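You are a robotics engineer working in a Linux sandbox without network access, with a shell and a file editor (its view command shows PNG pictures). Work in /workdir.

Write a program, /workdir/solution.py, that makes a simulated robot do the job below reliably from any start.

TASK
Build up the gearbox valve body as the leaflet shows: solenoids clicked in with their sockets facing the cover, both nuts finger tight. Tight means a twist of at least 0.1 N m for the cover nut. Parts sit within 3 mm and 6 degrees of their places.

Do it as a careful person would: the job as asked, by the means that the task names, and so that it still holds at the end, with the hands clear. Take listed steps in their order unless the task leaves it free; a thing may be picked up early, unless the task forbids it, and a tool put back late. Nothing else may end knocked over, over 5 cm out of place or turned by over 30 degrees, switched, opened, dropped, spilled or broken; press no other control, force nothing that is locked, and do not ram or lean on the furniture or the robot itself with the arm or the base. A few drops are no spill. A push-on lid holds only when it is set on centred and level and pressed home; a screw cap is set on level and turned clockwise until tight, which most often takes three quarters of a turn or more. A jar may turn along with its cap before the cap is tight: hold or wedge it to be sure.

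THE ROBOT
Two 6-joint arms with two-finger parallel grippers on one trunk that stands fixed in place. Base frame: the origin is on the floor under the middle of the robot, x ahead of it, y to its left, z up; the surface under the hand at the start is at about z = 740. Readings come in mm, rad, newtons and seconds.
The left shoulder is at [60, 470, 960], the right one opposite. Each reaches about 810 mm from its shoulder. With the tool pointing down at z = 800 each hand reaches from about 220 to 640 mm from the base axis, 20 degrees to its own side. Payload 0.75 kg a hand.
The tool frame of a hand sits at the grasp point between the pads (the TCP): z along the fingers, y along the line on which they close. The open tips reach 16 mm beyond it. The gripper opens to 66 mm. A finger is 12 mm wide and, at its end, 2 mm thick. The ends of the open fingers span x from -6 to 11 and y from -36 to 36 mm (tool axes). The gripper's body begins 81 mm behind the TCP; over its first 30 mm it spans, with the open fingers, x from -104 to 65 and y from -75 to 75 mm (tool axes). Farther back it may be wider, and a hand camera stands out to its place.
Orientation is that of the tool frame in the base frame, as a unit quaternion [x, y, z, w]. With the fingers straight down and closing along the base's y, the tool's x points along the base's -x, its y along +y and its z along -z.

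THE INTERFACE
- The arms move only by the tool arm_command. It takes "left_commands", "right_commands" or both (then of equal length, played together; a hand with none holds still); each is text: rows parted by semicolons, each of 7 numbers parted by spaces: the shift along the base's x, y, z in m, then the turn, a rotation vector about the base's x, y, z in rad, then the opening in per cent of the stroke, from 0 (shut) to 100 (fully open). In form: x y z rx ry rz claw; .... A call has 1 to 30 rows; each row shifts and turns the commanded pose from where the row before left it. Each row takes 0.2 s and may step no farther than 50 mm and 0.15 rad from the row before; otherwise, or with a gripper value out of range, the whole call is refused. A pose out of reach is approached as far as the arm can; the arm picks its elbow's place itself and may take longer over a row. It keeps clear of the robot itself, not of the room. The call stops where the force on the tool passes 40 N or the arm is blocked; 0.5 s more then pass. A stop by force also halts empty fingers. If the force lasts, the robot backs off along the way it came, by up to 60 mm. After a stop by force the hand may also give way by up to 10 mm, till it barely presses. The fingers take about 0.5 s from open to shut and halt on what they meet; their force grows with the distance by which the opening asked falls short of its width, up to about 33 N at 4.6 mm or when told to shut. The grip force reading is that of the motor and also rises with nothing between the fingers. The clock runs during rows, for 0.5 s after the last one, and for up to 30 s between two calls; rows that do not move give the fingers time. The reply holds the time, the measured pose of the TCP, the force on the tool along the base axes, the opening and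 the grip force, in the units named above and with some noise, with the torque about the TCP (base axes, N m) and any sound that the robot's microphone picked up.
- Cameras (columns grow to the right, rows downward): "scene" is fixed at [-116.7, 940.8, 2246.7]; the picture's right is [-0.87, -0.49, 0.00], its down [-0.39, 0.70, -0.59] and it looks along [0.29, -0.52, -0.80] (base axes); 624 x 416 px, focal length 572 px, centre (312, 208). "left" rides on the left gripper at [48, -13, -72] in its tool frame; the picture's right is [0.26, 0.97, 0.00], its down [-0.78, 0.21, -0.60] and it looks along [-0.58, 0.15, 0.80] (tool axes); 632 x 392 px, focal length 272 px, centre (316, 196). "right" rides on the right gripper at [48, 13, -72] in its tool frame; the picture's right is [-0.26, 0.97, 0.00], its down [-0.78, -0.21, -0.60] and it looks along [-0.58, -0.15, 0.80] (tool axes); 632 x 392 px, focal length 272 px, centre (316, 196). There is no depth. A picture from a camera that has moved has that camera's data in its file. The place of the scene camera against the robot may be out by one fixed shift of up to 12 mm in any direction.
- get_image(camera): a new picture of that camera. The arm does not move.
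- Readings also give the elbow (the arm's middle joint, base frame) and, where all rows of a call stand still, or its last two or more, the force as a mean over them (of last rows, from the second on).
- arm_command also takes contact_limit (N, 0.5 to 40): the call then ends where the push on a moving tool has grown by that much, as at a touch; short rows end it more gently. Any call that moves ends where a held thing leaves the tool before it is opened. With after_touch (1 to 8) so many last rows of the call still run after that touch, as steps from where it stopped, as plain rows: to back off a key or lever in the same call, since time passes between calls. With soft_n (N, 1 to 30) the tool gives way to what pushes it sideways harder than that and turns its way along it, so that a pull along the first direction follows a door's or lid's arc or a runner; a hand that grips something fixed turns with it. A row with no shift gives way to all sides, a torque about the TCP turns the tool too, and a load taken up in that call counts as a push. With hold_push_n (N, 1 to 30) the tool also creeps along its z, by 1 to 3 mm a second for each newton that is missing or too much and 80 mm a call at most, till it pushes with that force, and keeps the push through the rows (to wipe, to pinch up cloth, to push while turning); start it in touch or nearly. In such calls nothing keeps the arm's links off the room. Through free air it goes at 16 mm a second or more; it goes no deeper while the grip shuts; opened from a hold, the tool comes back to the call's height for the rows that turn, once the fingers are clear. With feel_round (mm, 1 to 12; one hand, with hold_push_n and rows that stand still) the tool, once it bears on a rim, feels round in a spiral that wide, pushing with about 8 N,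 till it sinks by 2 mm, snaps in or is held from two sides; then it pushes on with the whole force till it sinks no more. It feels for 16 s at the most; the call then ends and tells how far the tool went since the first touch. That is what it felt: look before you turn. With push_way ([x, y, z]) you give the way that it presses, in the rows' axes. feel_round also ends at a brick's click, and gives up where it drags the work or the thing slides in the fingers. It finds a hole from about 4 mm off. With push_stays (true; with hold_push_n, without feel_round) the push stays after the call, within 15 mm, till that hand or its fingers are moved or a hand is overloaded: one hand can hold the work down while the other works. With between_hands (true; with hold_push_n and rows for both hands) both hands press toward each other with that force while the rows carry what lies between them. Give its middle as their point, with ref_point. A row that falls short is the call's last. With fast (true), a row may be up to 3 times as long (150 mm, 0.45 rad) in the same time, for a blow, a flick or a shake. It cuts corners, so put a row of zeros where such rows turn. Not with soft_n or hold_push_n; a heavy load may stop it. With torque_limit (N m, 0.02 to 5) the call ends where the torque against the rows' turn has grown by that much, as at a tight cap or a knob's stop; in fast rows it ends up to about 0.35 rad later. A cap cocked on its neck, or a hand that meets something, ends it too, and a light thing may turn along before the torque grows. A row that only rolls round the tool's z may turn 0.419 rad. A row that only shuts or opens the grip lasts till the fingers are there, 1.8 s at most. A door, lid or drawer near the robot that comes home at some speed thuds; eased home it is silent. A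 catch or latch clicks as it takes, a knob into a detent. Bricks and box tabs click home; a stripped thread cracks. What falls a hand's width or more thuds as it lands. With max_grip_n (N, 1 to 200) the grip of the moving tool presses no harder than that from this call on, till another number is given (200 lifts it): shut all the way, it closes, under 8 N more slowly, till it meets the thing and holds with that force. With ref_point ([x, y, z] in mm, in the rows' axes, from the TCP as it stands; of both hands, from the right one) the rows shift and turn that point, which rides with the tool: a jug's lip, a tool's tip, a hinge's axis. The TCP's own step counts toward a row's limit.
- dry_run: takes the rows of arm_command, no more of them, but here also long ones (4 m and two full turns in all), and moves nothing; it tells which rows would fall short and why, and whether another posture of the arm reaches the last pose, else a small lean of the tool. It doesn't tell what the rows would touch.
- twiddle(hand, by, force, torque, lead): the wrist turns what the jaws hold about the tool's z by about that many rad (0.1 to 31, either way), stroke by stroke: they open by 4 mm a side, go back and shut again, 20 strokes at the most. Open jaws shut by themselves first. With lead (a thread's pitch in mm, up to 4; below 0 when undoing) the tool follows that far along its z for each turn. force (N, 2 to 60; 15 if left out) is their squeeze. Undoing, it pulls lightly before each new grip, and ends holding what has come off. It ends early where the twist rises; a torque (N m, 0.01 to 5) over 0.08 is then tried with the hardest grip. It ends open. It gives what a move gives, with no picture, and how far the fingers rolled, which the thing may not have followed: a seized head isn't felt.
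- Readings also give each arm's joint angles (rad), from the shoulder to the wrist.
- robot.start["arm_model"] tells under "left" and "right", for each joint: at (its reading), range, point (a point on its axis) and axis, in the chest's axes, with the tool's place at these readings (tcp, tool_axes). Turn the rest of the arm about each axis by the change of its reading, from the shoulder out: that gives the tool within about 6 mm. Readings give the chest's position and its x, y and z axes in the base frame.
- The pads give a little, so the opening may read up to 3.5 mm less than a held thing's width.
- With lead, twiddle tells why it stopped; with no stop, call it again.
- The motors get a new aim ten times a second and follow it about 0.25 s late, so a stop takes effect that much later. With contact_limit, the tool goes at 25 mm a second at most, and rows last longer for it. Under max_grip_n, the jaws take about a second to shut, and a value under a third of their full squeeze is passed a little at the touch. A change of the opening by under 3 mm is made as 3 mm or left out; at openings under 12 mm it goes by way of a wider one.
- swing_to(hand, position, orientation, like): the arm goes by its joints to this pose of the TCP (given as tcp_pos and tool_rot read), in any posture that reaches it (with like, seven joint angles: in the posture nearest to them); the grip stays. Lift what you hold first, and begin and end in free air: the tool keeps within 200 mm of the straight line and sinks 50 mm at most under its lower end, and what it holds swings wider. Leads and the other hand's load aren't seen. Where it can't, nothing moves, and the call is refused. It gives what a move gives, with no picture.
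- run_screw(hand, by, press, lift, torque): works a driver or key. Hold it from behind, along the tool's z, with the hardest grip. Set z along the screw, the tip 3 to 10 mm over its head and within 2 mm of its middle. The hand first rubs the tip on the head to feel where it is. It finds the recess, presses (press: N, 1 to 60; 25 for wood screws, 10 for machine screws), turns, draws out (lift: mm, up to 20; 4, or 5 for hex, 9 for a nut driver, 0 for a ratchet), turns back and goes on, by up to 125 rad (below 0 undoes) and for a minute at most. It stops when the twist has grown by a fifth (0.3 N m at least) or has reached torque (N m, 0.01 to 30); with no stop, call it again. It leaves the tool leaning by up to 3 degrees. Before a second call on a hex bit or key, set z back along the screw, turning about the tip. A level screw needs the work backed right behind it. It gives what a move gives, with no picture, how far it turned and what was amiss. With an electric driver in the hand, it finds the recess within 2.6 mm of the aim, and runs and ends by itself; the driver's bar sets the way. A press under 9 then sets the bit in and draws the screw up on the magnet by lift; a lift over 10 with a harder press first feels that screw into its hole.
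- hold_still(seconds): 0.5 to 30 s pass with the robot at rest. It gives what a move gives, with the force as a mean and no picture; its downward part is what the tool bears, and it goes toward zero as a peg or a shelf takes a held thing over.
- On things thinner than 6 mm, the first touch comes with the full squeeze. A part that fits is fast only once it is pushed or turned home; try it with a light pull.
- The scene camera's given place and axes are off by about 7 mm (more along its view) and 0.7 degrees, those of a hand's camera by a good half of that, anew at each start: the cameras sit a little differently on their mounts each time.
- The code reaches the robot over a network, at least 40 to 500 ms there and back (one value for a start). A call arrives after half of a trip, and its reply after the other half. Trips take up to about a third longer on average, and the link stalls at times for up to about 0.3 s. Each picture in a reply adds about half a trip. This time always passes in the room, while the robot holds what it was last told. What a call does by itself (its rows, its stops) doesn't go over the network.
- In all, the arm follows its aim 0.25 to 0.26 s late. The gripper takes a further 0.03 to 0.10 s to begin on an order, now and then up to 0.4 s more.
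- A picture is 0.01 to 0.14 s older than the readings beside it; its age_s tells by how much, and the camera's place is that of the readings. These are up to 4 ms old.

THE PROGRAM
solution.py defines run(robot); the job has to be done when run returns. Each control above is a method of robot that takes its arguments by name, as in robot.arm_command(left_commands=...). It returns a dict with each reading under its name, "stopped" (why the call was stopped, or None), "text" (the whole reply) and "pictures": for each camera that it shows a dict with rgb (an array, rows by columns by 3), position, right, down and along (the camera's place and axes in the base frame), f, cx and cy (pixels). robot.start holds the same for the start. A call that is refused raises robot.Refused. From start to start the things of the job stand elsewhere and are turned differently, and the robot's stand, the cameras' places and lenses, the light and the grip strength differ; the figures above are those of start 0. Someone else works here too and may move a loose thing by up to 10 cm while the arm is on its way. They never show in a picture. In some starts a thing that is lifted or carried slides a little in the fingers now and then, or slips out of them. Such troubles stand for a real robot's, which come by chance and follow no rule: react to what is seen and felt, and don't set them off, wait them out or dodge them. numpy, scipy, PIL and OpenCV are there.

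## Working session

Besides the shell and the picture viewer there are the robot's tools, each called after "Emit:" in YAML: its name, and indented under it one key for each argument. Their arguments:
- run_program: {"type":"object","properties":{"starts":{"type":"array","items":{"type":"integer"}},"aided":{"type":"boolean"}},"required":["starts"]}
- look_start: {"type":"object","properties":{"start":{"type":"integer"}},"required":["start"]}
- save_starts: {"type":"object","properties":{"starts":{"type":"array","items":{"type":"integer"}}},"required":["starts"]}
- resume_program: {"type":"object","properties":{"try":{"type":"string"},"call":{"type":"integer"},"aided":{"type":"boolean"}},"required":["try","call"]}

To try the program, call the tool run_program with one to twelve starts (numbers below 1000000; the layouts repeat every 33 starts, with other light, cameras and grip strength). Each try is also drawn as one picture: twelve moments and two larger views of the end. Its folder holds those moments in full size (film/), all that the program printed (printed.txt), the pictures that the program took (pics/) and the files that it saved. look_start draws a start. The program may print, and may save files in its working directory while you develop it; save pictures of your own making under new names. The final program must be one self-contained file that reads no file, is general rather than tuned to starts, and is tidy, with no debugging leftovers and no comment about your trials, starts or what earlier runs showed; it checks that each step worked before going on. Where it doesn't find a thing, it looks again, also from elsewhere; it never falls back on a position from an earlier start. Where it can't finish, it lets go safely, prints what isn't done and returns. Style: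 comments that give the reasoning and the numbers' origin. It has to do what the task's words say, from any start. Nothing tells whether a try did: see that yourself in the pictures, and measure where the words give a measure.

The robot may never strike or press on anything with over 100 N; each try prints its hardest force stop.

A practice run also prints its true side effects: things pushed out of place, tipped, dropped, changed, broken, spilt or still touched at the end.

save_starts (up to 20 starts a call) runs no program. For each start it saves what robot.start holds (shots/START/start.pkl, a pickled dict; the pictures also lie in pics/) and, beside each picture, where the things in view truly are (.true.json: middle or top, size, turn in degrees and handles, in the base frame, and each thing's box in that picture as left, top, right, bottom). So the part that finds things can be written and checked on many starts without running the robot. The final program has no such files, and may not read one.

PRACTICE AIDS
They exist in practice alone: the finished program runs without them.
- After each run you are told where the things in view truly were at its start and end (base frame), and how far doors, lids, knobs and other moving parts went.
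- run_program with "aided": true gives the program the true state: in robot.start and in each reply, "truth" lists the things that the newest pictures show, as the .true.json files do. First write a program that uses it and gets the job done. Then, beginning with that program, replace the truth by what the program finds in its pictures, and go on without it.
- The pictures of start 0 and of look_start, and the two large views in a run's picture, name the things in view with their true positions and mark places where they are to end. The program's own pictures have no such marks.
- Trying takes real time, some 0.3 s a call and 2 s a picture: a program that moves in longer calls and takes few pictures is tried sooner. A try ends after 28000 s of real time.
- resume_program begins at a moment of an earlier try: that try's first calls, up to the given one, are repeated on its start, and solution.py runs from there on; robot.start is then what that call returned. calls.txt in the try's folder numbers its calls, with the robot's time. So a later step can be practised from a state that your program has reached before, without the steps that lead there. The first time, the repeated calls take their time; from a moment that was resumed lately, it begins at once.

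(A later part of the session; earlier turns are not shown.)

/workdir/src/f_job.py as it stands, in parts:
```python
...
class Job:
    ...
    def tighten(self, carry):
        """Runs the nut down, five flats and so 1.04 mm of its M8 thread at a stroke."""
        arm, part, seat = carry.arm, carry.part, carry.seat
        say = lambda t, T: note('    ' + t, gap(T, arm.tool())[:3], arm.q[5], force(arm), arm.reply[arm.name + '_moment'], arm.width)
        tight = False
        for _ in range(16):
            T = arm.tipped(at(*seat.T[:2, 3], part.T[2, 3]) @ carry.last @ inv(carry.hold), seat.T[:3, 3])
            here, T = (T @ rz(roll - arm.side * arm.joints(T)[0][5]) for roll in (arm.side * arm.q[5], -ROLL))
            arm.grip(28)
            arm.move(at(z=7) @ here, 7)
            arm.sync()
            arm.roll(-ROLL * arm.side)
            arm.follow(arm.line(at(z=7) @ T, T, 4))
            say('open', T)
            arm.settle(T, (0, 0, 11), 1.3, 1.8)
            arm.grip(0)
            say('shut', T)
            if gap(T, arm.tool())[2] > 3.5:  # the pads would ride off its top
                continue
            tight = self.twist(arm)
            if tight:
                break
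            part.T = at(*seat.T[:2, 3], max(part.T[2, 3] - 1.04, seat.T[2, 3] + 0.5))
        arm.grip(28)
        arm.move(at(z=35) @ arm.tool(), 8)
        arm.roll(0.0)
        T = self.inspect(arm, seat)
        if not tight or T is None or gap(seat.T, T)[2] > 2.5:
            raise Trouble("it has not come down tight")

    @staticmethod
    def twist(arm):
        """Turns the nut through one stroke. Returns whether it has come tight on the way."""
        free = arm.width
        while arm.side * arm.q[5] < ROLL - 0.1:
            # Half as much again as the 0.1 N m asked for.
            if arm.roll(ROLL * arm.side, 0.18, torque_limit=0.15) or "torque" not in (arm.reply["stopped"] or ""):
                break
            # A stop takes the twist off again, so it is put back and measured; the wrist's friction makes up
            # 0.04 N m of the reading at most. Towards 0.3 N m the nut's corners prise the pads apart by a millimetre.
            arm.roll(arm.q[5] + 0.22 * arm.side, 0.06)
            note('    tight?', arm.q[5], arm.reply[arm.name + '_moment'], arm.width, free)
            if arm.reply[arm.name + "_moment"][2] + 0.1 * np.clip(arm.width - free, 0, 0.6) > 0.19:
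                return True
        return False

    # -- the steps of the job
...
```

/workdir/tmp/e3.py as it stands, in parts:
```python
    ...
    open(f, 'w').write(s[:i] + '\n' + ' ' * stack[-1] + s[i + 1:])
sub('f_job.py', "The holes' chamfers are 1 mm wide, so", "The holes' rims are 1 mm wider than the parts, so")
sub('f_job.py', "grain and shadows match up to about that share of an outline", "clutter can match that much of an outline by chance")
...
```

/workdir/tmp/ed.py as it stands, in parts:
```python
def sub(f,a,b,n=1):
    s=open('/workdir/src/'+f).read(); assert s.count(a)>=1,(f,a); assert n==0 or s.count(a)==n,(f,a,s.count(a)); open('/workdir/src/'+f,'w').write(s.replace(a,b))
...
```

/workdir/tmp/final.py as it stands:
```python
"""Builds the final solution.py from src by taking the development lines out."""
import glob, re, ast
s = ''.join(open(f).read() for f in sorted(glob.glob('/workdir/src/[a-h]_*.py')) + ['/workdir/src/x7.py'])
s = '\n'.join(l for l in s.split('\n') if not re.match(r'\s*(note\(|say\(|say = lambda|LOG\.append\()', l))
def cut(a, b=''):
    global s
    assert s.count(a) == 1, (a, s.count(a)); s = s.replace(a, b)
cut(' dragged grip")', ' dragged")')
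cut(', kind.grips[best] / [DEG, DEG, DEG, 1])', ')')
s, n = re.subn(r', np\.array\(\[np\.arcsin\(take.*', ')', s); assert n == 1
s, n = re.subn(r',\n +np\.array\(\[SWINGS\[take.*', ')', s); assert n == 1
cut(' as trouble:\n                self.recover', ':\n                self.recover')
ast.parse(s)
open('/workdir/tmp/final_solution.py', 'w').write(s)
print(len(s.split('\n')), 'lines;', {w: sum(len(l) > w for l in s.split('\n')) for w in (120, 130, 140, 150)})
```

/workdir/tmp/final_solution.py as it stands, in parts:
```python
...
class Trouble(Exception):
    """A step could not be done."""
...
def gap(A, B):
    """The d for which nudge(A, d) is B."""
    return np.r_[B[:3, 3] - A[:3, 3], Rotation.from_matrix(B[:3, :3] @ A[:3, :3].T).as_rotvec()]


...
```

```bash
cd /workdir/tmp; cat > e4.py <<'E'
from ed import *
sub('f_job.py', "        tight = False\n", "        twist = None\n")
sub('f_job.py', """            tight = self.twist(arm)
            if tight:
""", """            twist = self.stroke(arm)
            if twist:
""")
sub('f_job.py', """        if not tight or T is None or gap(seat.T, T)[2] > 2.5:
            raise Trouble("it has not come down tight")
""", """        if not twist or T is None or gap(seat.T, T)[2] > 2.5:
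            raise Trouble("it has not come down tight")
        print(f"A nut is tight at {twist:.2f} N m.")
""")
sub('f_job.py', '''    def twist(arm):
        """Turns the nut through one stroke. Returns whether it has come tight on the way."""''', '''    def stroke(arm):
        """Turns the nut as far as the wrist rolls. Returns the twist if it has come tight on the way, else None."""''')
sub('f_job.py', """            if arm.reply[arm.name + "_moment"][2] + 0.1 * np.clip(arm.width - free, 0, 0.6) > 0.19:
                return True
        return False
""", """            twist = arm.reply[arm.name + "_moment"][2]
            if twist + 0.1 * np.clip(arm.width - free, 0, 0.6) > 0.19:
                return twist
        return None
""")
sub('f_job.py', "# Half as much again as the 0.1 N m asked for.", "# The limit is half as much again as the 0.1 N m asked for.")
E
python3 e4.py && python3 final.py && OMP_NUM_THREADS=1 python3 replay.py final_solution.py 035_start74 && cp final_solution.py ../solution.py && md5sum ../solution.py
```

```text
1888 lines; {120: 0, 130: 0, 140: 0, 150: 0}
A nut is tight at 0.16 N m.
A nut is tight at 0.20 N m.
The valve body is built up.
035_start74 850 of 850 worst 0
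ac7c29766cece0cefc445fb60842e294  ../solution.py
```

Emit:
run_program:
  starts: [80,81,82,83,84,85,86,87,88,89,90,91]

```text
start 80: the program ran to its end; ended at 1335 s after 870 calls; force stops 0; side effects: none; picture: runs/037_start80/film.png
truly, at the start (base frame, mm): accumulator piston middle [572.0, -104.0, 752.0], turned -123.0 degrees; coil spring middle [453.0, -242.0, 762.0], turned -118.0 degrees; accumulator piston middle [564.0, -202.0, 752.0], turned -112.0 degrees; coil spring middle [430.0, -286.0, 762.0], turned -118.0 degrees; accumulator piston middle [615.0, -299.0, 752.0], turned -74.0 degrees; coil spring middle [476.0, -198.0, 762.0], turned -118.0 degrees; oil screen middle [439.0, -161.0, 766.0], turned -118.0 degrees; oil screen middle [420.0, -197.0, 766.0], turned -118.0 degrees; feed pipe middle [389.0, -256.0, 772.0], turned -118.0 degrees; accumulator cover middle [597.0, 334.0, 755.0], turned -84.0 degrees; shift solenoid middle [420.0, 369.0, 781.0], turned -108.0 degrees; shift solenoid middle [404.0, 321.0, 781.0], turned -108.0 degrees; shift solenoid middle [389.0, 274.0, 781.0], turned -108.0 degrees; shift solenoid middle [359.0, 389.0, 781.0], turned -108.0 degrees; shift solenoid middle [344.0, 341.0, 781.0], turned -108.0 degrees; shift solenoid middle [328.0, 294.0, 781.0], turned -108.0 degrees
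truly, at the end (base frame, mm): oil screen middle [493.0, 0.0, 788.0], turned -59.0 degrees; oil screen middle [493.0, -35.0, 788.0], turned -59.0 degrees; feed pipe middle [443.0, -18.0, 794.0], turned -90.0 degrees; accumulator cover middle [458.0, 115.0, 807.0], turned -90.0 degrees; shift solenoid middle [537.0, 17.0, 803.0], turned -89.0 degrees; shift solenoid middle [537.0, 185.0, 803.0], turned -90.0 degrees; shift solenoid middle [537.0, 59.0, 803.0], turned -90.0 degrees; shift solenoid middle [537.0, -25.0, 803.0], turned -90.0 degrees; shift solenoid middle [537.0, 143.0, 803.0], turned -90.0 degrees; shift solenoid middle [537.0, 101.0, 803.0], turned -90.0 degrees; cover nut middle [458.0, 193.0, 826.0], turned -8.0 degrees; cover nut middle [458.0, 37.0, 826.0], turned -23.0 degrees; spring holder middle [428.0, -233.0, 749.0], turned -117.0 degrees; solenoid holder middle [376.0, 331.0, 755.0], turned -108.0 degrees
A nut is tight at 0.24 N m.
A nut is tight at 0.29 N m.
The valve body is built up.

start 81: the program ran to its end; ended at 1573 s after 872 calls; force stops 0; side effects: none; picture: runs/037_start81/film.png
truly, at the start (base frame, mm): accumulator piston middle [481.0, -129.0, 752.0], turned -123.0 degrees; coil spring middle [360.0, -199.0, 762.0], turned -90.0 degrees; accumulator piston middle [514.0, -260.0, 752.0], turned -105.0 degrees; coil spring middle [360.0, -249.0, 762.0], turned -90.0 degrees; accumulator piston middle [639.0, -302.0, 752.0], turned -97.0 degrees; coil spring middle [360.0, -149.0, 762.0], turned -90.0 degrees; oil screen middle [310.0, -134.0, 766.0], turned -90.0 degrees; oil screen middle [310.0, -174.0, 766.0], turned -90.0 degrees; feed pipe middle [310.0, -241.0, 772.0], turned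 -90.0 degrees; accumulator cover middle [676.0, 371.0, 755.0], turned -103.0 degrees; shift solenoid middle [467.0, 409.0, 781.0], turned -84.0 degrees; shift solenoid middle [473.0, 359.0, 781.0], turned -84.0 degrees; shift solenoid middle [478.0, 310.0, 781.0], turned -84.0 degrees; shift solenoid middle [404.0, 402.0, 781.0], turned -84.0 degrees; shift solenoid middle [409.0, 352.0, 781.0], turned -84.0 degrees; shift solenoid middle [415.0, 303.0, 781.0], turned -84.0 degrees
truly, at the end (base frame, mm): oil screen middle [493.0, 0.0, 788.0], turned -44.0 degrees; oil screen middle [493.0, -35.0, 788.0], turned -29.0 degrees; feed pipe middle [443.0, -18.0, 794.0], turned -89.0 degrees; accumulator cover middle [458.0, 115.0, 807.0], turned -90.0 degrees; shift solenoid middle [537.0, 17.0, 803.0], turned -89.0 degrees; shift solenoid middle [537.0, 185.0, 803.0], turned -90.0 degrees; shift solenoid middle [537.0, 59.0, 803.0], turned -90.0 degrees; shift solenoid middle [537.0, -25.0, 803.0], turned -90.0 degrees; shift solenoid middle [537.0, 143.0, 803.0], turned -90.0 degrees; shift solenoid middle [537.0, 101.0, 803.0], turned -90.0 degrees; cover nut middle [458.0, 37.0, 826.0], turned -82.0 degrees; cover nut middle [458.0, 193.0, 826.0], turned -83.0 degrees; spring holder middle [334.0, -200.0, 749.0], turned -90.0 degrees; solenoid holder middle [444.0, 357.0, 755.0], turned -84.0 degrees
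A nut is tight at 0.28 N m.
A nut is tight at 0.23 N m.
The valve body is built up.

start 82: the program ran to its end; ended at 1564 s after 954 calls; force stops 0; side effects: none; picture: runs/037_start82/film.png
truly, at the start (base frame, mm): accumulator piston middle [528.0, -164.0, 752.0], turned -107.0 degrees; coil spring middle [380.0, -211.0, 762.0], turned -70.0 degrees; accumulator piston middle [473.0, -254.0, 752.0], turned -105.0 degrees; coil spring middle [398.0, -258.0, 762.0], turned -70.0 degrees; accumulator piston middle [554.0, -233.0, 752.0], turned -71.0 degrees; coil spring middle [363.0, -164.0, 762.0], turned -70.0 degrees; oil screen middle [311.0, -168.0, 766.0], turned -70.0 degrees; oil screen middle [325.0, -205.0, 766.0], turned -70.0 degrees; feed pipe middle [348.0, -268.0, 772.0], turned -70.0 degrees; accumulator cover middle [633.0, 260.0, 755.0], turned -97.0 degrees; shift solenoid middle [385.0, 392.0, 781.0], turned -90.0 degrees; shift solenoid middle [385.0, 342.0, 781.0], turned -90.0 degrees; shift solenoid middle [385.0, 292.0, 781.0], turned -90.0 degrees; shift solenoid middle [321.0, 392.0, 781.0], turned -90.0 degrees; shift solenoid middle [321.0, 342.0, 781.0], turned -90.0 degrees; shift solenoid middle [321.0, 292.0, 781.0], turned -90.0 degrees
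truly, at the end (base frame, mm): oil screen middle [493.0, 0.0, 788.0], turned -122.0 degrees; oil screen middle [493.0, -35.0, 788.0], turned 11.0 degrees; feed pipe middle [443.0, -18.0, 794.0], turned -90.0 degrees; accumulator cover middle [458.0, 116.0, 807.0], turned -90.0 degrees; shift solenoid middle [537.0, 185.0, 803.0], turned -90.0 degrees; shift solenoid middle [537.0, 17.0, 803.0], turned -90.0 degrees; shift solenoid middle [537.0, 59.0, 803.0], turned -90.0 degrees; shift solenoid middle [537.0, -25.0, 803.0], turned -90.0 degrees; shift solenoid middle [537.0, 143.0, 803.0], turned -90.0 degrees; shift solenoid middle [537.0, 101.0, 803.0], turned -90.0 degrees; cover nut middle [458.0, 37.0, 826.0], turned -84.0 degrees; cover nut middle [458.0, 193.0, 826.0], turned -10.0 degrees; spring holder middle [356.0, -222.0, 749.0], turned -70.0 degrees; solenoid holder middle [357.0, 342.0, 755.0], turned -90.0 degrees
A nut is tight at 0.28 N m.
A nut is tight at 0.35 N m.
The valve body is built up.

start 83: the program ran to its end; ended at 1475 s after 905 calls; force stops 0; side effects: none; picture: runs/037_start83/film.png
truly, at the start (base frame, mm): accumulator piston middle [458.0, -164.0, 752.0], turned -113.0 degrees; coil spring middle [362.0, -216.0, 762.0], turned -92.0 degrees; accumulator piston middle [582.0, -219.0, 752.0], turned -113.0 degrees; coil spring middle [360.0, -266.0, 762.0], turned -92.0 degrees; accumulator piston middle [524.0, -279.0, 752.0], turned -122.0 degrees; coil spring middle [365.0, -166.0, 762.0], turned -92.0 degrees; oil screen middle [315.0, -149.0, 766.0], turned -92.0 degrees; oil screen middle [314.0, -189.0, 766.0], turned -92.0 degrees; feed pipe middle [311.0, -256.0, 772.0], turned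 -92.0 degrees; accumulator cover middle [593.0, 325.0, 755.0], turned -113.0 degrees; shift solenoid middle [453.0, 447.0, 781.0], turned -85.0 degrees; shift solenoid middle [461.0, 347.0, 781.0], turned -85.0 degrees; shift solenoid middle [389.0, 442.0, 781.0], turned -85.0 degrees; shift solenoid middle [393.0, 392.0, 781.0], turned -85.0 degrees; shift solenoid middle [397.0, 342.0, 781.0], turned -85.0 degrees; cover nut middle [659.0, -120.0, 746.0], turned -73.0 degrees
truly, at the end (base frame, mm): oil screen middle [493.0, 0.0, 788.0], turned -169.0 degrees; oil screen middle [493.0, -35.0, 788.0], turned -18.0 degrees; feed pipe middle [443.0, -18.0, 794.0], turned -90.0 degrees; accumulator cover middle [458.0, 116.0, 807.0], turned 90.0 degrees; shift solenoid middle [537.0, 185.0, 803.0], turned -90.0 degrees; shift solenoid middle [537.0, 17.0, 803.0], turned -90.0 degrees; shift solenoid middle [537.0, 59.0, 803.0], turned -90.0 degrees; shift solenoid middle [537.0, -25.0, 803.0], turned -88.0 degrees; shift solenoid middle [537.0, 143.0, 803.0], turned -90.0 degrees; shift solenoid middle [537.0, 101.0, 803.0], turned -90.0 degrees; cover nut middle [458.0, 37.0, 826.0], turned 36.0 degrees; cover nut middle [458.0, 193.0, 826.0], turned -24.0 degrees; spring holder middle [336.0, -217.0, 749.0], turned -93.0 degrees; solenoid holder middle [429.0, 395.0, 755.0], turned -85.0 degrees
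A nut is tight at 0.28 N m.
A nut is tight at 0.38 N m.
The valve body is built up.

start 84: the program ran to its end; ended at 1500 s after 804 calls; force stops 0; side effects: none; picture: runs/037_start84/film.png
truly, at the start (base frame, mm): accumulator piston middle [488.0, -132.0, 752.0], turned -74.0 degrees; coil spring middle [375.0, -194.0, 762.0], turned -70.0 degrees; accumulator piston middle [481.0, -250.0, 752.0], turned -102.0 degrees; coil spring middle [392.0, -241.0, 762.0], turned -70.0 degrees; accumulator piston middle [461.0, -311.0, 752.0], turned -108.0 degrees; coil spring middle [358.0, -147.0, 762.0], turned -70.0 degrees; oil screen middle [306.0, -149.0, 766.0], turned -70.0 degrees; oil screen middle [320.0, -187.0, 766.0], turned -70.0 degrees; feed pipe middle [342.0, -250.0, 772.0], turned -70.0 degrees; accumulator cover middle [527.0, 346.0, 755.0], turned -79.0 degrees; shift solenoid middle [358.0, 437.0, 781.0], turned -53.0 degrees; shift solenoid middle [388.0, 397.0, 781.0], turned -53.0 degrees; shift solenoid middle [418.0, 357.0, 781.0], turned -53.0 degrees; shift solenoid middle [307.0, 399.0, 781.0], turned -53.0 degrees; shift solenoid middle [337.0, 359.0, 781.0], turned -53.0 degrees; shift solenoid middle [366.0, 319.0, 781.0], turned -53.0 degrees
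truly, at the end (base frame, mm): oil screen middle [493.0, 0.0, 788.0], turned -145.0 degrees; oil screen middle [493.0, -35.0, 788.0], turned -146.0 degrees; feed pipe middle [443.0, -18.0, 794.0], turned -90.0 degrees; accumulator cover middle [458.0, 115.0, 807.0], turned -90.0 degrees; shift solenoid middle [537.0, 185.0, 803.0], turned -90.0 degrees; shift solenoid middle [537.0, 17.0, 803.0], turned -91.0 degrees; shift solenoid middle [537.0, 59.0, 803.0], turned -90.0 degrees; shift solenoid middle [537.0, -25.0, 803.0], turned -90.0 degrees; shift solenoid middle [537.0, 143.0, 803.0], turned -90.0 degrees; shift solenoid middle [537.0, 101.0, 803.0], turned -90.0 degrees; cover nut middle [458.0, 37.0, 826.0], turned 22.0 degrees; cover nut middle [458.0, 193.0, 826.0], turned -87.0 degrees; spring holder middle [348.0, -204.0, 749.0], turned -70.0 degrees; solenoid holder middle [362.0, 382.0, 755.0], turned -53.0 degrees; valve body leaflet middle [743.0, 127.0, 873.0], turned -73.0 degrees
A nut is tight at 0.30 N m.
A nut is tight at 0.33 N m.
The valve body is built up.

start 85: the program ran to its end; ended at 1005 s after 688 calls; force stops 0; side effects: none; picture: runs/037_start85/film.png
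truly, at the start (base frame, mm): accumulator piston middle [602.0, -217.0, 752.0], turned -113.0 degrees; coil spring middle [468.0, -286.0, 762.0], turned -72.0 degrees; accumulator piston middle [586.0, -296.0, 752.0], turned -121.0 degrees; coil spring middle [484.0, -334.0, 762.0], turned -72.0 degrees; accumulator piston middle [562.0, -371.0, 752.0], turned -112.0 degrees; coil spring middle [453.0, -239.0, 762.0], turned -72.0 degrees; oil screen middle [400.0, -240.0, 766.0], turned -72.0 degrees; oil screen middle [413.0, -278.0, 766.0], turned -72.0 degrees; feed pipe middle [434.0, -342.0, 772.0], turned -72.0 degrees; accumulator cover middle [613.0, 314.0, 755.0], turned -57.0 degrees; shift solenoid middle [429.0, 286.0, 781.0], turned -98.0 degrees; shift solenoid middle [422.0, 236.0, 781.0], turned -98.0 degrees; shift solenoid middle [415.0, 187.0, 781.0], turned -98.0 degrees; shift solenoid middle [366.0, 295.0, 781.0], turned -98.0 degrees; shift solenoid middle [358.0, 245.0, 781.0], turned -98.0 degrees; shift solenoid middle [351.0, 196.0, 781.0], turned -98.0 degrees
truly, at the end (base frame, mm): accumulator piston middle [602.0, -217.0, 752.0], turned -113.0 degrees; coil spring middle [468.0, -286.0, 762.0], turned -72.0 degrees; accumulator piston middle [586.0, -296.0, 752.0], turned -121.0 degrees; coil spring middle [484.0, -334.0, 762.0], turned -72.0 degrees; accumulator piston middle [562.0, -371.0, 752.0], turned -112.0 degrees; coil spring middle [453.0, -239.0, 762.0], turned -72.0 degrees; oil screen middle [400.0, -240.0, 766.0], turned -72.0 degrees; oil screen middle [413.0, -278.0, 766.0], turned -72.0 degrees; feed pipe middle [434.0, -342.0, 772.0], turned -72.0 degrees; accumulator cover middle [613.0, 314.0, 755.0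], turned -57.0 degrees; shift solenoid middle [429.0, 286.0, 781.0], turned -98.0 degrees; shift solenoid middle [422.0, 236.0, 781.0], turned -98.0 degrees; shift solenoid middle [415.0, 187.0, 781.0], turned -98.0 degrees; shift solenoid middle [352.0, 296.0, 792.0], turned -94.0 degrees; shift solenoid middle [358.0, 245.0, 781.0], turned -98.0 degrees; shift solenoid middle [351.0, 196.0, 781.0], turned -98.0 degrees
Stopped: none was found within reach. Not fitted: orange solenoid, blue solenoid, green solenoid, yellow solenoid, yellow solenoid, blue solenoid, black screen, black screen, brass pipe, grey piston, grey piston, grey piston, red spring, white spring, purple spring, grey cover, brass nut, brass nut.

start 86: the program ran to its end; ended at 1231 s after 804 calls; force stops 0; side effects: none; picture: runs/037_start86/film.png
truly, at the start (base frame, mm): accumulator piston middle [580.0, -220.0, 752.0], turned -58.0 degrees; coil spring middle [459.0, -334.0, 762.0], turned -62.0 degrees; accumulator piston middle [554.0, -294.0, 752.0], turned -115.0 degrees; coil spring middle [482.0, -378.0, 762.0], turned -62.0 degrees; accumulator piston middle [569.0, -358.0, 752.0], turned -97.0 degrees; coil spring middle [435.0, -290.0, 762.0], turned -62.0 degrees; oil screen middle [384.0, -300.0, 766.0], turned -62.0 degrees; oil screen middle [403.0, -335.0, 766.0], turned -62.0 degrees; feed pipe middle [434.0, -394.0, 772.0], turned -62.0 degrees; accumulator cover middle [639.0, 278.0, 755.0], turned -128.0 degrees; shift solenoid middle [478.0, 200.0, 781.0], turned -92.0 degrees; shift solenoid middle [417.0, 302.0, 781.0], turned -92.0 degrees; shift solenoid middle [416.0, 252.0, 781.0], turned -92.0 degrees; shift solenoid middle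 [414.0, 202.0, 781.0], turned -92.0 degrees; cover nut middle [643.0, -194.0, 746.0], turned -118.0 degrees; cover nut middle [623.0, -322.0, 746.0], turned -63.0 degrees
truly, at the end (base frame, mm): oil screen middle [493.0, -135.0, 788.0], turned -77.0 degrees; oil screen middle [493.0, -100.0, 788.0], turned -31.0 degrees; feed pipe middle [443.0, -118.0, 794.0], turned 90.0 degrees; accumulator cover middle [458.0, 14.0, 807.0], turned 90.0 degrees; shift solenoid middle [537.0, -83.0, 803.0], turned -89.0 degrees; shift solenoid middle [537.0, 85.0, 803.0], turned -90.0 degrees; shift solenoid middle [537.0, -41.0, 803.0], turned -90.0 degrees; shift solenoid middle [537.0, -125.0, 803.0], turned -90.0 degrees; shift solenoid middle [537.0, 43.0, 803.0], turned -90.0 degrees; shift solenoid middle [537.0, 1.0, 803.0], turned -90.0 degrees; cover nut middle [458.0, -63.0, 826.0], turned -53.0 degrees; cover nut middle [458.0, 93.0, 826.0], turned -23.0 degrees; spring holder middle [434.0, -348.0, 749.0], turned -61.0 degrees; solenoid holder middle [451.0, 252.0, 755.0], turned -92.0 degrees
A nut is tight at 0.19 N m.
A nut is tight at 0.27 N m.
The valve body is built up.

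start 87: the program ran to its end; ended at 1381 s after 872 calls; force stops 0; side effects: none; picture: runs/037_start87/film.png
truly, at the start (base frame, mm): accumulator piston middle [628.0, -88.0, 752.0], turned -117.0 degrees; coil spring middle [462.0, -217.0, 762.0], turned -59.0 degrees; accumulator piston middle [578.0, -232.0, 752.0], turned -94.0 degrees; coil spring middle [488.0, -260.0, 762.0], turned -59.0 degrees; accumulator piston middle [560.0, -309.0, 752.0], turned -77.0 degrees; coil spring middle [436.0, -174.0, 762.0], turned -59.0 degrees; oil screen middle [386.0, -187.0, 766.0], turned -59.0 degrees; oil screen middle [406.0, -221.0, 766.0], turned -59.0 degrees; feed pipe middle [441.0, -279.0, 772.0], turned -59.0 degrees; accumulator cover middle [614.0, 324.0, 755.0], turned -76.0 degrees; shift solenoid middle [447.0, 407.0, 781.0], turned -83.0 degrees; shift solenoid middle [453.0, 357.0, 781.0], turned -83.0 degrees; shift solenoid middle [459.0, 307.0, 781.0], turned -83.0 degrees; shift solenoid middle [383.0, 399.0, 781.0], turned -83.0 degrees; shift solenoid middle [389.0, 349.0, 781.0], turned -83.0 degrees; shift solenoid middle [396.0, 300.0, 781.0], turned -83.0 degrees
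truly, at the end (base frame, mm): oil screen middle [493.0, 0.0, 788.0], turned 1.0 degrees; oil screen middle [493.0, -35.0, 788.0], turned 1.0 degrees; feed pipe middle [443.0, -18.0, 794.0], turned 90.0 degrees; accumulator cover middle [457.0, 115.0, 807.0], turned -90.0 degrees; shift solenoid middle [537.0, 17.0, 803.0], turned -90.0 degrees; shift solenoid middle [537.0, 185.0, 803.0], turned -90.0 degrees; shift solenoid middle [537.0, 59.0, 803.0], turned -90.0 degrees; shift solenoid middle [537.0, -25.0, 803.0], turned -90.0 degrees; shift solenoid middle [537.0, 143.0, 803.0], turned -90.0 degrees; shift solenoid middle [537.0, 101.0, 803.0], turned -90.0 degrees; cover nut middle [458.0, 37.0, 826.0], turned -84.0 degrees; cover nut middle [458.0, 193.0, 826.0], turned -8.0 degrees; spring holder middle [438.0, -231.0, 749.0], turned -59.0 degrees; solenoid holder middle [425.0, 354.0, 755.0], turned -83.0 degrees
A nut is tight at 0.37 N m.
A nut is tight at 0.31 N m.
The valve body is built up.

start 88: the program ran to its end; ended at 1492 s after 862 calls; force stops 0; side effects: none; picture: runs/037_start88/film.png
truly, at the start (base frame, mm): accumulator piston middle [607.0, -102.0, 752.0], turned -89.0 degrees; coil spring middle [490.0, -261.0, 762.0], turned -95.0 degrees; accumulator piston middle [502.0, -136.0, 752.0], turned -110.0 degrees; coil spring middle [486.0, -311.0, 762.0], turned -95.0 degrees; accumulator piston middle [581.0, -302.0, 752.0], turned -123.0 degrees; coil spring middle [494.0, -211.0, 762.0], turned -95.0 degrees; oil screen middle [446.0, -192.0, 766.0], turned -95.0 degrees; oil screen middle [442.0, -232.0, 766.0], turned -95.0 degrees; feed pipe middle [436.0, -299.0, 772.0], turned -95.0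 degrees; accumulator cover middle [579.0, 412.0, 755.0], turned -56.0 degrees; shift solenoid middle [411.0, 428.0, 781.0], turned -73.0 degrees; shift solenoid middle [425.0, 380.0, 781.0], turned -73.0 degrees; shift solenoid middle [440.0, 332.0, 781.0], turned -73.0 degrees; shift solenoid middle [349.0, 409.0, 781.0], turned -73.0 degrees; shift solenoid middle [364.0, 361.0, 781.0], turned -73.0 degrees; shift solenoid middle [379.0, 313.0, 781.0], turned -73.0 degrees
truly, at the end (base frame, mm): oil screen middle [493.0, 0.0, 788.0], turned -33.0 degrees; oil screen middle [493.0, -35.0, 788.0], turned -124.0 degrees; feed pipe middle [443.0, -18.0, 794.0], turned -90.0 degrees; accumulator cover middle [458.0, 115.0, 807.0], turned -90.0 degrees; shift solenoid middle [537.0, 185.0, 803.0], turned -90.0 degrees; shift solenoid middle [537.0, 17.0, 803.0], turned -89.0 degrees; shift solenoid middle [537.0, 59.0, 803.0], turned -90.0 degrees; shift solenoid middle [537.0, -25.0, 803.0], turned -90.0 degrees; shift solenoid middle [537.0, 143.0, 803.0], turned -90.0 degrees; shift solenoid middle [537.0, 101.0, 803.0], turned -90.0 degrees; cover nut middle [458.0, 37.0, 826.0], turned -81.0 degrees; spring holder middle [463.0, -258.0, 749.0], turned -95.0 degrees; solenoid holder middle [398.0, 372.0, 755.0], turned -73.0 degrees
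A nut is tight at 0.35 N m.
A nut is tight at 0.26 N m.
The valve body is built up.

start 89: the program ran to its end; ended at 1140 s after 746 calls; force stops 0; side effects: none; picture: runs/037_start89/film.png
truly, at the start (base frame, mm): accumulator piston middle [486.0, -244.0, 752.0], turned -95.0 degrees; coil spring middle [385.0, -267.0, 762.0], turned -107.0 degrees; accumulator piston middle [690.0, -263.0, 752.0], turned -115.0 degrees; coil spring middle [370.0, -315.0, 762.0], turned -107.0 degrees; accumulator piston middle [554.0, -312.0, 752.0], turned -56.0 degrees; coil spring middle [400.0, -220.0, 762.0], turned -107.0 degrees; oil screen middle [357.0, -190.0, 766.0], turned -107.0 degrees; oil screen middle [345.0, -229.0, 766.0], turned -107.0 degrees; feed pipe middle [325.0, -293.0, 772.0], turned -107.0 degrees; accumulator cover middle [619.0, 236.0, 755.0], turned -98.0 degrees; shift solenoid middle [426.0, 320.0, 781.0], turned -56.0 degrees; shift solenoid middle [454.0, 279.0, 781.0], turned -56.0 degrees; shift solenoid middle [482.0, 238.0, 781.0], turned -56.0 degrees; shift solenoid middle [373.0, 284.0, 781.0], turned -56.0 degrees; shift solenoid middle [401.0, 243.0, 781.0], turned -56.0 degrees; shift solenoid middle [429.0, 202.0, 781.0], turned -56.0 degrees
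truly, at the end (base frame, mm): oil screen middle [493.0, -135.0, 788.0], turned -138.0 degrees; feed pipe middle [443.0, -118.0, 794.0], turned -90.0 degrees; accumulator cover middle [458.0, 16.0, 807.0], turned -90.0 degrees; shift solenoid middle [537.0, -82.0, 803.0], turned -94.0 degrees; shift solenoid middle [537.0, 85.0, 803.0], turned -90.0 degrees; shift solenoid middle [537.0, -41.0, 803.0], turned -90.0 degrees; shift solenoid middle [537.0, -125.0, 803.0], turned -90.0 degrees; shift solenoid middle [537.0, 1.0, 803.0], turned -90.0 degrees; shift solenoid middle [537.0, 43.0, 803.0], turned -90.0 degrees; cover nut middle [458.0, -63.0, 826.0], turned 7.0 degrees; cover nut middle [458.0, 93.0, 826.0], turned -82.0 degrees; spring holder middle [356.0, -261.0, 749.0], turned -108.0 degrees; solenoid holder middle [425.0, 267.0, 755.0], turned -56.0 degrees
A nut is tight at 0.29 N m.
A nut is tight at 0.28 N m.
The valve body is built up.

start 90: the program ran to its end; ended at 1497 s after 854 calls; force stops 0; side effects: none; picture: runs/037_start90/film.png
truly, at the start (base frame, mm): accumulator piston middle [578.0, -151.0, 752.0], turned -100.0 degrees; coil spring middle [361.0, -205.0, 762.0], turned -75.0 degrees; accumulator piston middle [480.0, -178.0, 752.0], turned -97.0 degrees; coil spring middle [374.0, -253.0, 762.0], turned -75.0 degrees; accumulator piston middle [621.0, -289.0, 752.0], turned -82.0 degrees; coil spring middle [348.0, -156.0, 762.0], turned -75.0 degrees; oil screen middle [306.0, -194.0, 766.0], turned -75.0 degrees; feed pipe middle [324.0, -258.0, 772.0], turned -75.0 degrees; accumulator cover middle [654.0, 389.0, 755.0], turned -60.0 degrees; shift solenoid middle [423.0, 339.0, 781.0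], turned -113.0 degrees; shift solenoid middle [403.0, 292.0, 781.0], turned -113.0 degrees; shift solenoid middle [384.0, 246.0, 781.0], turned -113.0 degrees; shift solenoid middle [364.0, 363.0, 781.0], turned -113.0 degrees; shift solenoid middle [344.0, 317.0, 781.0], turned -113.0 degrees; shift solenoid middle [325.0, 271.0, 781.0], turned -113.0 degrees; cover nut middle [550.0, -241.0, 746.0], turned -78.0 degrees
truly, at the end (base frame, mm): oil screen middle [493.0, 0.0, 788.0], turned -150.0 degrees; oil screen middle [493.0, -35.0, 788.0], turned -149.0 degrees; feed pipe middle [443.0, -18.0, 794.0], turned -90.0 degrees; accumulator cover middle [458.0, 115.0, 807.0], turned -90.0 degrees; shift solenoid middle [537.0, 17.0, 803.0], turned -90.0 degrees; shift solenoid middle [537.0, 185.0, 803.0], turned -91.0 degrees; shift solenoid middle [537.0, 59.0, 803.0], turned -90.0 degrees; shift solenoid middle [537.0, -25.0, 803.0], turned -90.0 degrees; shift solenoid middle [537.0, 143.0, 803.0], turned -90.0 degrees; shift solenoid middle [537.0, 101.0, 803.0], turned -90.0 degrees; cover nut middle [458.0, 193.0, 826.0], turned -9.0 degrees; cover nut middle [458.0, 37.0, 826.0], turned -24.0 degrees; spring holder middle [335.0, -213.0, 749.0], turned -76.0 degrees; solenoid holder middle [377.0, 304.0, 755.0], turned -112.0 degrees
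A nut is tight at 0.17 N m.
A nut is tight at 0.31 N m.
The valve body is built up.

start 91: the program ran to its end; ended at 1316 s after 837 calls; force stops 0; side effects: none; picture: runs/037_start91/film.png
truly, at the start (base frame, mm): accumulator piston middle [593.0, -140.0, 752.0], turned -98.0 degrees; coil spring middle [469.0, -180.0, 762.0], turned -103.0 degrees; accumulator piston middle [692.0, -167.0, 752.0], turned -75.0 degrees; coil spring middle [458.0, -229.0, 762.0], turned -103.0 degrees; accumulator piston middle [663.0, -300.0, 752.0], turned -106.0 degrees; coil spring middle [480.0, -131.0, 762.0], turned -103.0 degrees; oil screen middle [434.0, -106.0, 766.0], turned -103.0 degrees; oil screen middle [425.0, -145.0, 766.0], turned -103.0 degrees; feed pipe middle [411.0, -210.0, 772.0], turned -103.0 degrees; accumulator cover middle [559.0, 389.0, 755.0], turned -111.0 degrees; shift solenoid middle [421.0, 417.0, 781.0], turned -82.0 degrees; shift solenoid middle [428.0, 367.0, 781.0], turned -82.0 degrees; shift solenoid middle [435.0, 318.0, 781.0], turned -82.0 degrees; shift solenoid middle [358.0, 408.0, 781.0], turned -82.0 degrees; shift solenoid middle [364.0, 358.0, 781.0], turned -82.0 degrees; shift solenoid middle [371.0, 309.0, 781.0], turned -82.0 degrees
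truly, at the end (base frame, mm): oil screen middle [493.0, 0.0, 788.0], turned -59.0 degrees; oil screen middle [493.0, -35.0, 788.0], turned -72.0 degrees; feed pipe middle [443.0, -18.0, 794.0], turned -90.0 degrees; accumulator cover middle [457.0, 115.0, 807.0], turned 90.0 degrees; shift solenoid middle [537.0, 185.0, 803.0], turned -90.0 degrees; shift solenoid middle [537.0, 17.0, 803.0], turned -90.0 degrees; shift solenoid middle [537.0, 59.0, 803.0], turned -90.0 degrees; shift solenoid middle [537.0, -25.0, 803.0], turned -90.0 degrees; shift solenoid middle [537.0, 143.0, 803.0], turned -90.0 degrees; shift solenoid middle [537.0, 101.0, 803.0], turned -90.0 degrees; cover nut middle [458.0, 37.0, 826.0], turned -81.0 degrees; cover nut middle [458.0, 193.0, 826.0], turned -67.0 degrees; spring holder middle [442.0, -175.0, 749.0], turned -104.0 degrees; solenoid holder middle [400.0, 364.0, 755.0], turned -82.0 degrees
A nut is tight at 0.22 N m.
A nut is tight at 0.27 N m.
The valve body is built up.
```

View /workdir/runs/037_start85/film.png

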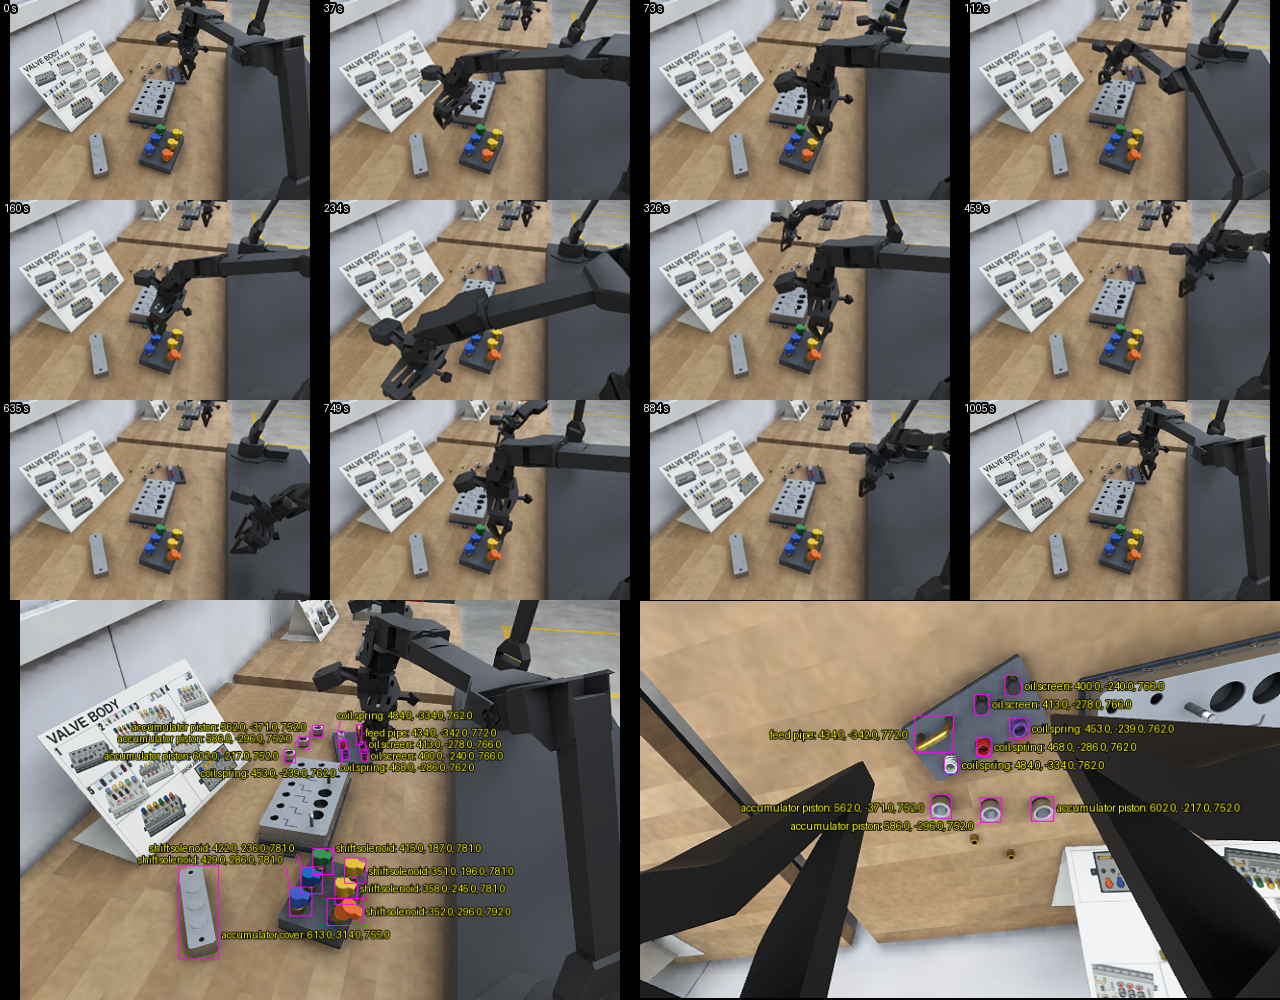

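```bash
cd /workdir; ls runs/037_start85 runs/037_start85/film; ls runs/037_start85/pics | wc -l; cut -c1-120 runs/037_start85/calls.txt | awk 'NF>4' | head -20
```

```text
runs/037_start85:
calls.txt
film
film.png
pics
printed.txt
solution.py

runs/037_start85/film:
00_0s.png
01_37s.png
02_73s.png
03_112s.png
04_160s.png
05_234s.png
06_326s.png
07_459s.png
08_635s.png
09_749s.png
10_884s.png
11_1005s.png
668
```

```bash
cd /workdir/runs/037_start85; sed -n '40,100p' calls.txt | awk '{printf "%s:%s:%s ", $1,$2,substr($4,1,3)}'; echo; ls pics/*.png | sed 's/.*\///' | sort -n | sed -n '25,48p' | tr '\n' ' '
```

```text
40:61.1:arm 41:61.1:get 42:64.3:arm 43:64.4:get 44:66.6:arm 45:66.7:get 46:68.7:arm 47:68.8:get 48:73.2:arm 49:73.3:get 50:75.4:arm 51:75.4:get 52:77.6:arm 53:77.6:get 54:79.9:arm 55:79.9:get 56:82.3:arm 57:82.3:get 58:84.7:arm 59:84.8:get 60:89.5:arm 61:93.4:arm 62:93.5:get 63:94.7:arm 64:95.7:arm 65:97.4:arm 66:98.6:arm 67:99.9:arm 68:101.3:arm 69:102.5:arm 70:103.3:arm 71:104.2:arm 72:105.9:arm 73:106.7:swi 74:112.0:arm 75:112.1:get 76:117.4:arm 77:117.5:get 78:120.6:arm 79:120.7:get 80:123.3:arm 81:123.3:get 82:125.7:arm 83:125.9:get 84:128.3:arm 85:128.3:get 86:131.9:arm 87:132.0:get 88:135.0:arm 89:135.1:get 90:137.1:arm 91:137.2:get 92:139.8:arm 93:139.9:get 94:143.8:arm 95:143.8:get 96:146.6:arm 97:146.7:get 98:149.3:arm 99:149.4:get 100:152.1:arm 
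058_right.png 061_right.png 063_right.png 065_right.png 068_right.png 070_right.png 072_right.png 076_left.png 093_left.png 095_left.png 098_left.png 100_left.png 102_left.png 105_left.png 107_left.png 109_left.png 112_left.png 114_left.png 117_left.png 119_left.png 121_left.png 124_left.png 126_left.png 128_left.png 
```

```bash
cd /workdir/runs/037_start85/pics; python3 - <<'E'
import cv2,numpy as np
ims=[cv2.imread(f'{n}_left.png') for n in ('076','093','098','100')]
cv2.imwrite('/workdir/tmp/a.png',np.vstack([np.hstack(ims[:2]),np.hstack(ims[2:])]))
E
```

```text
(no output)
```

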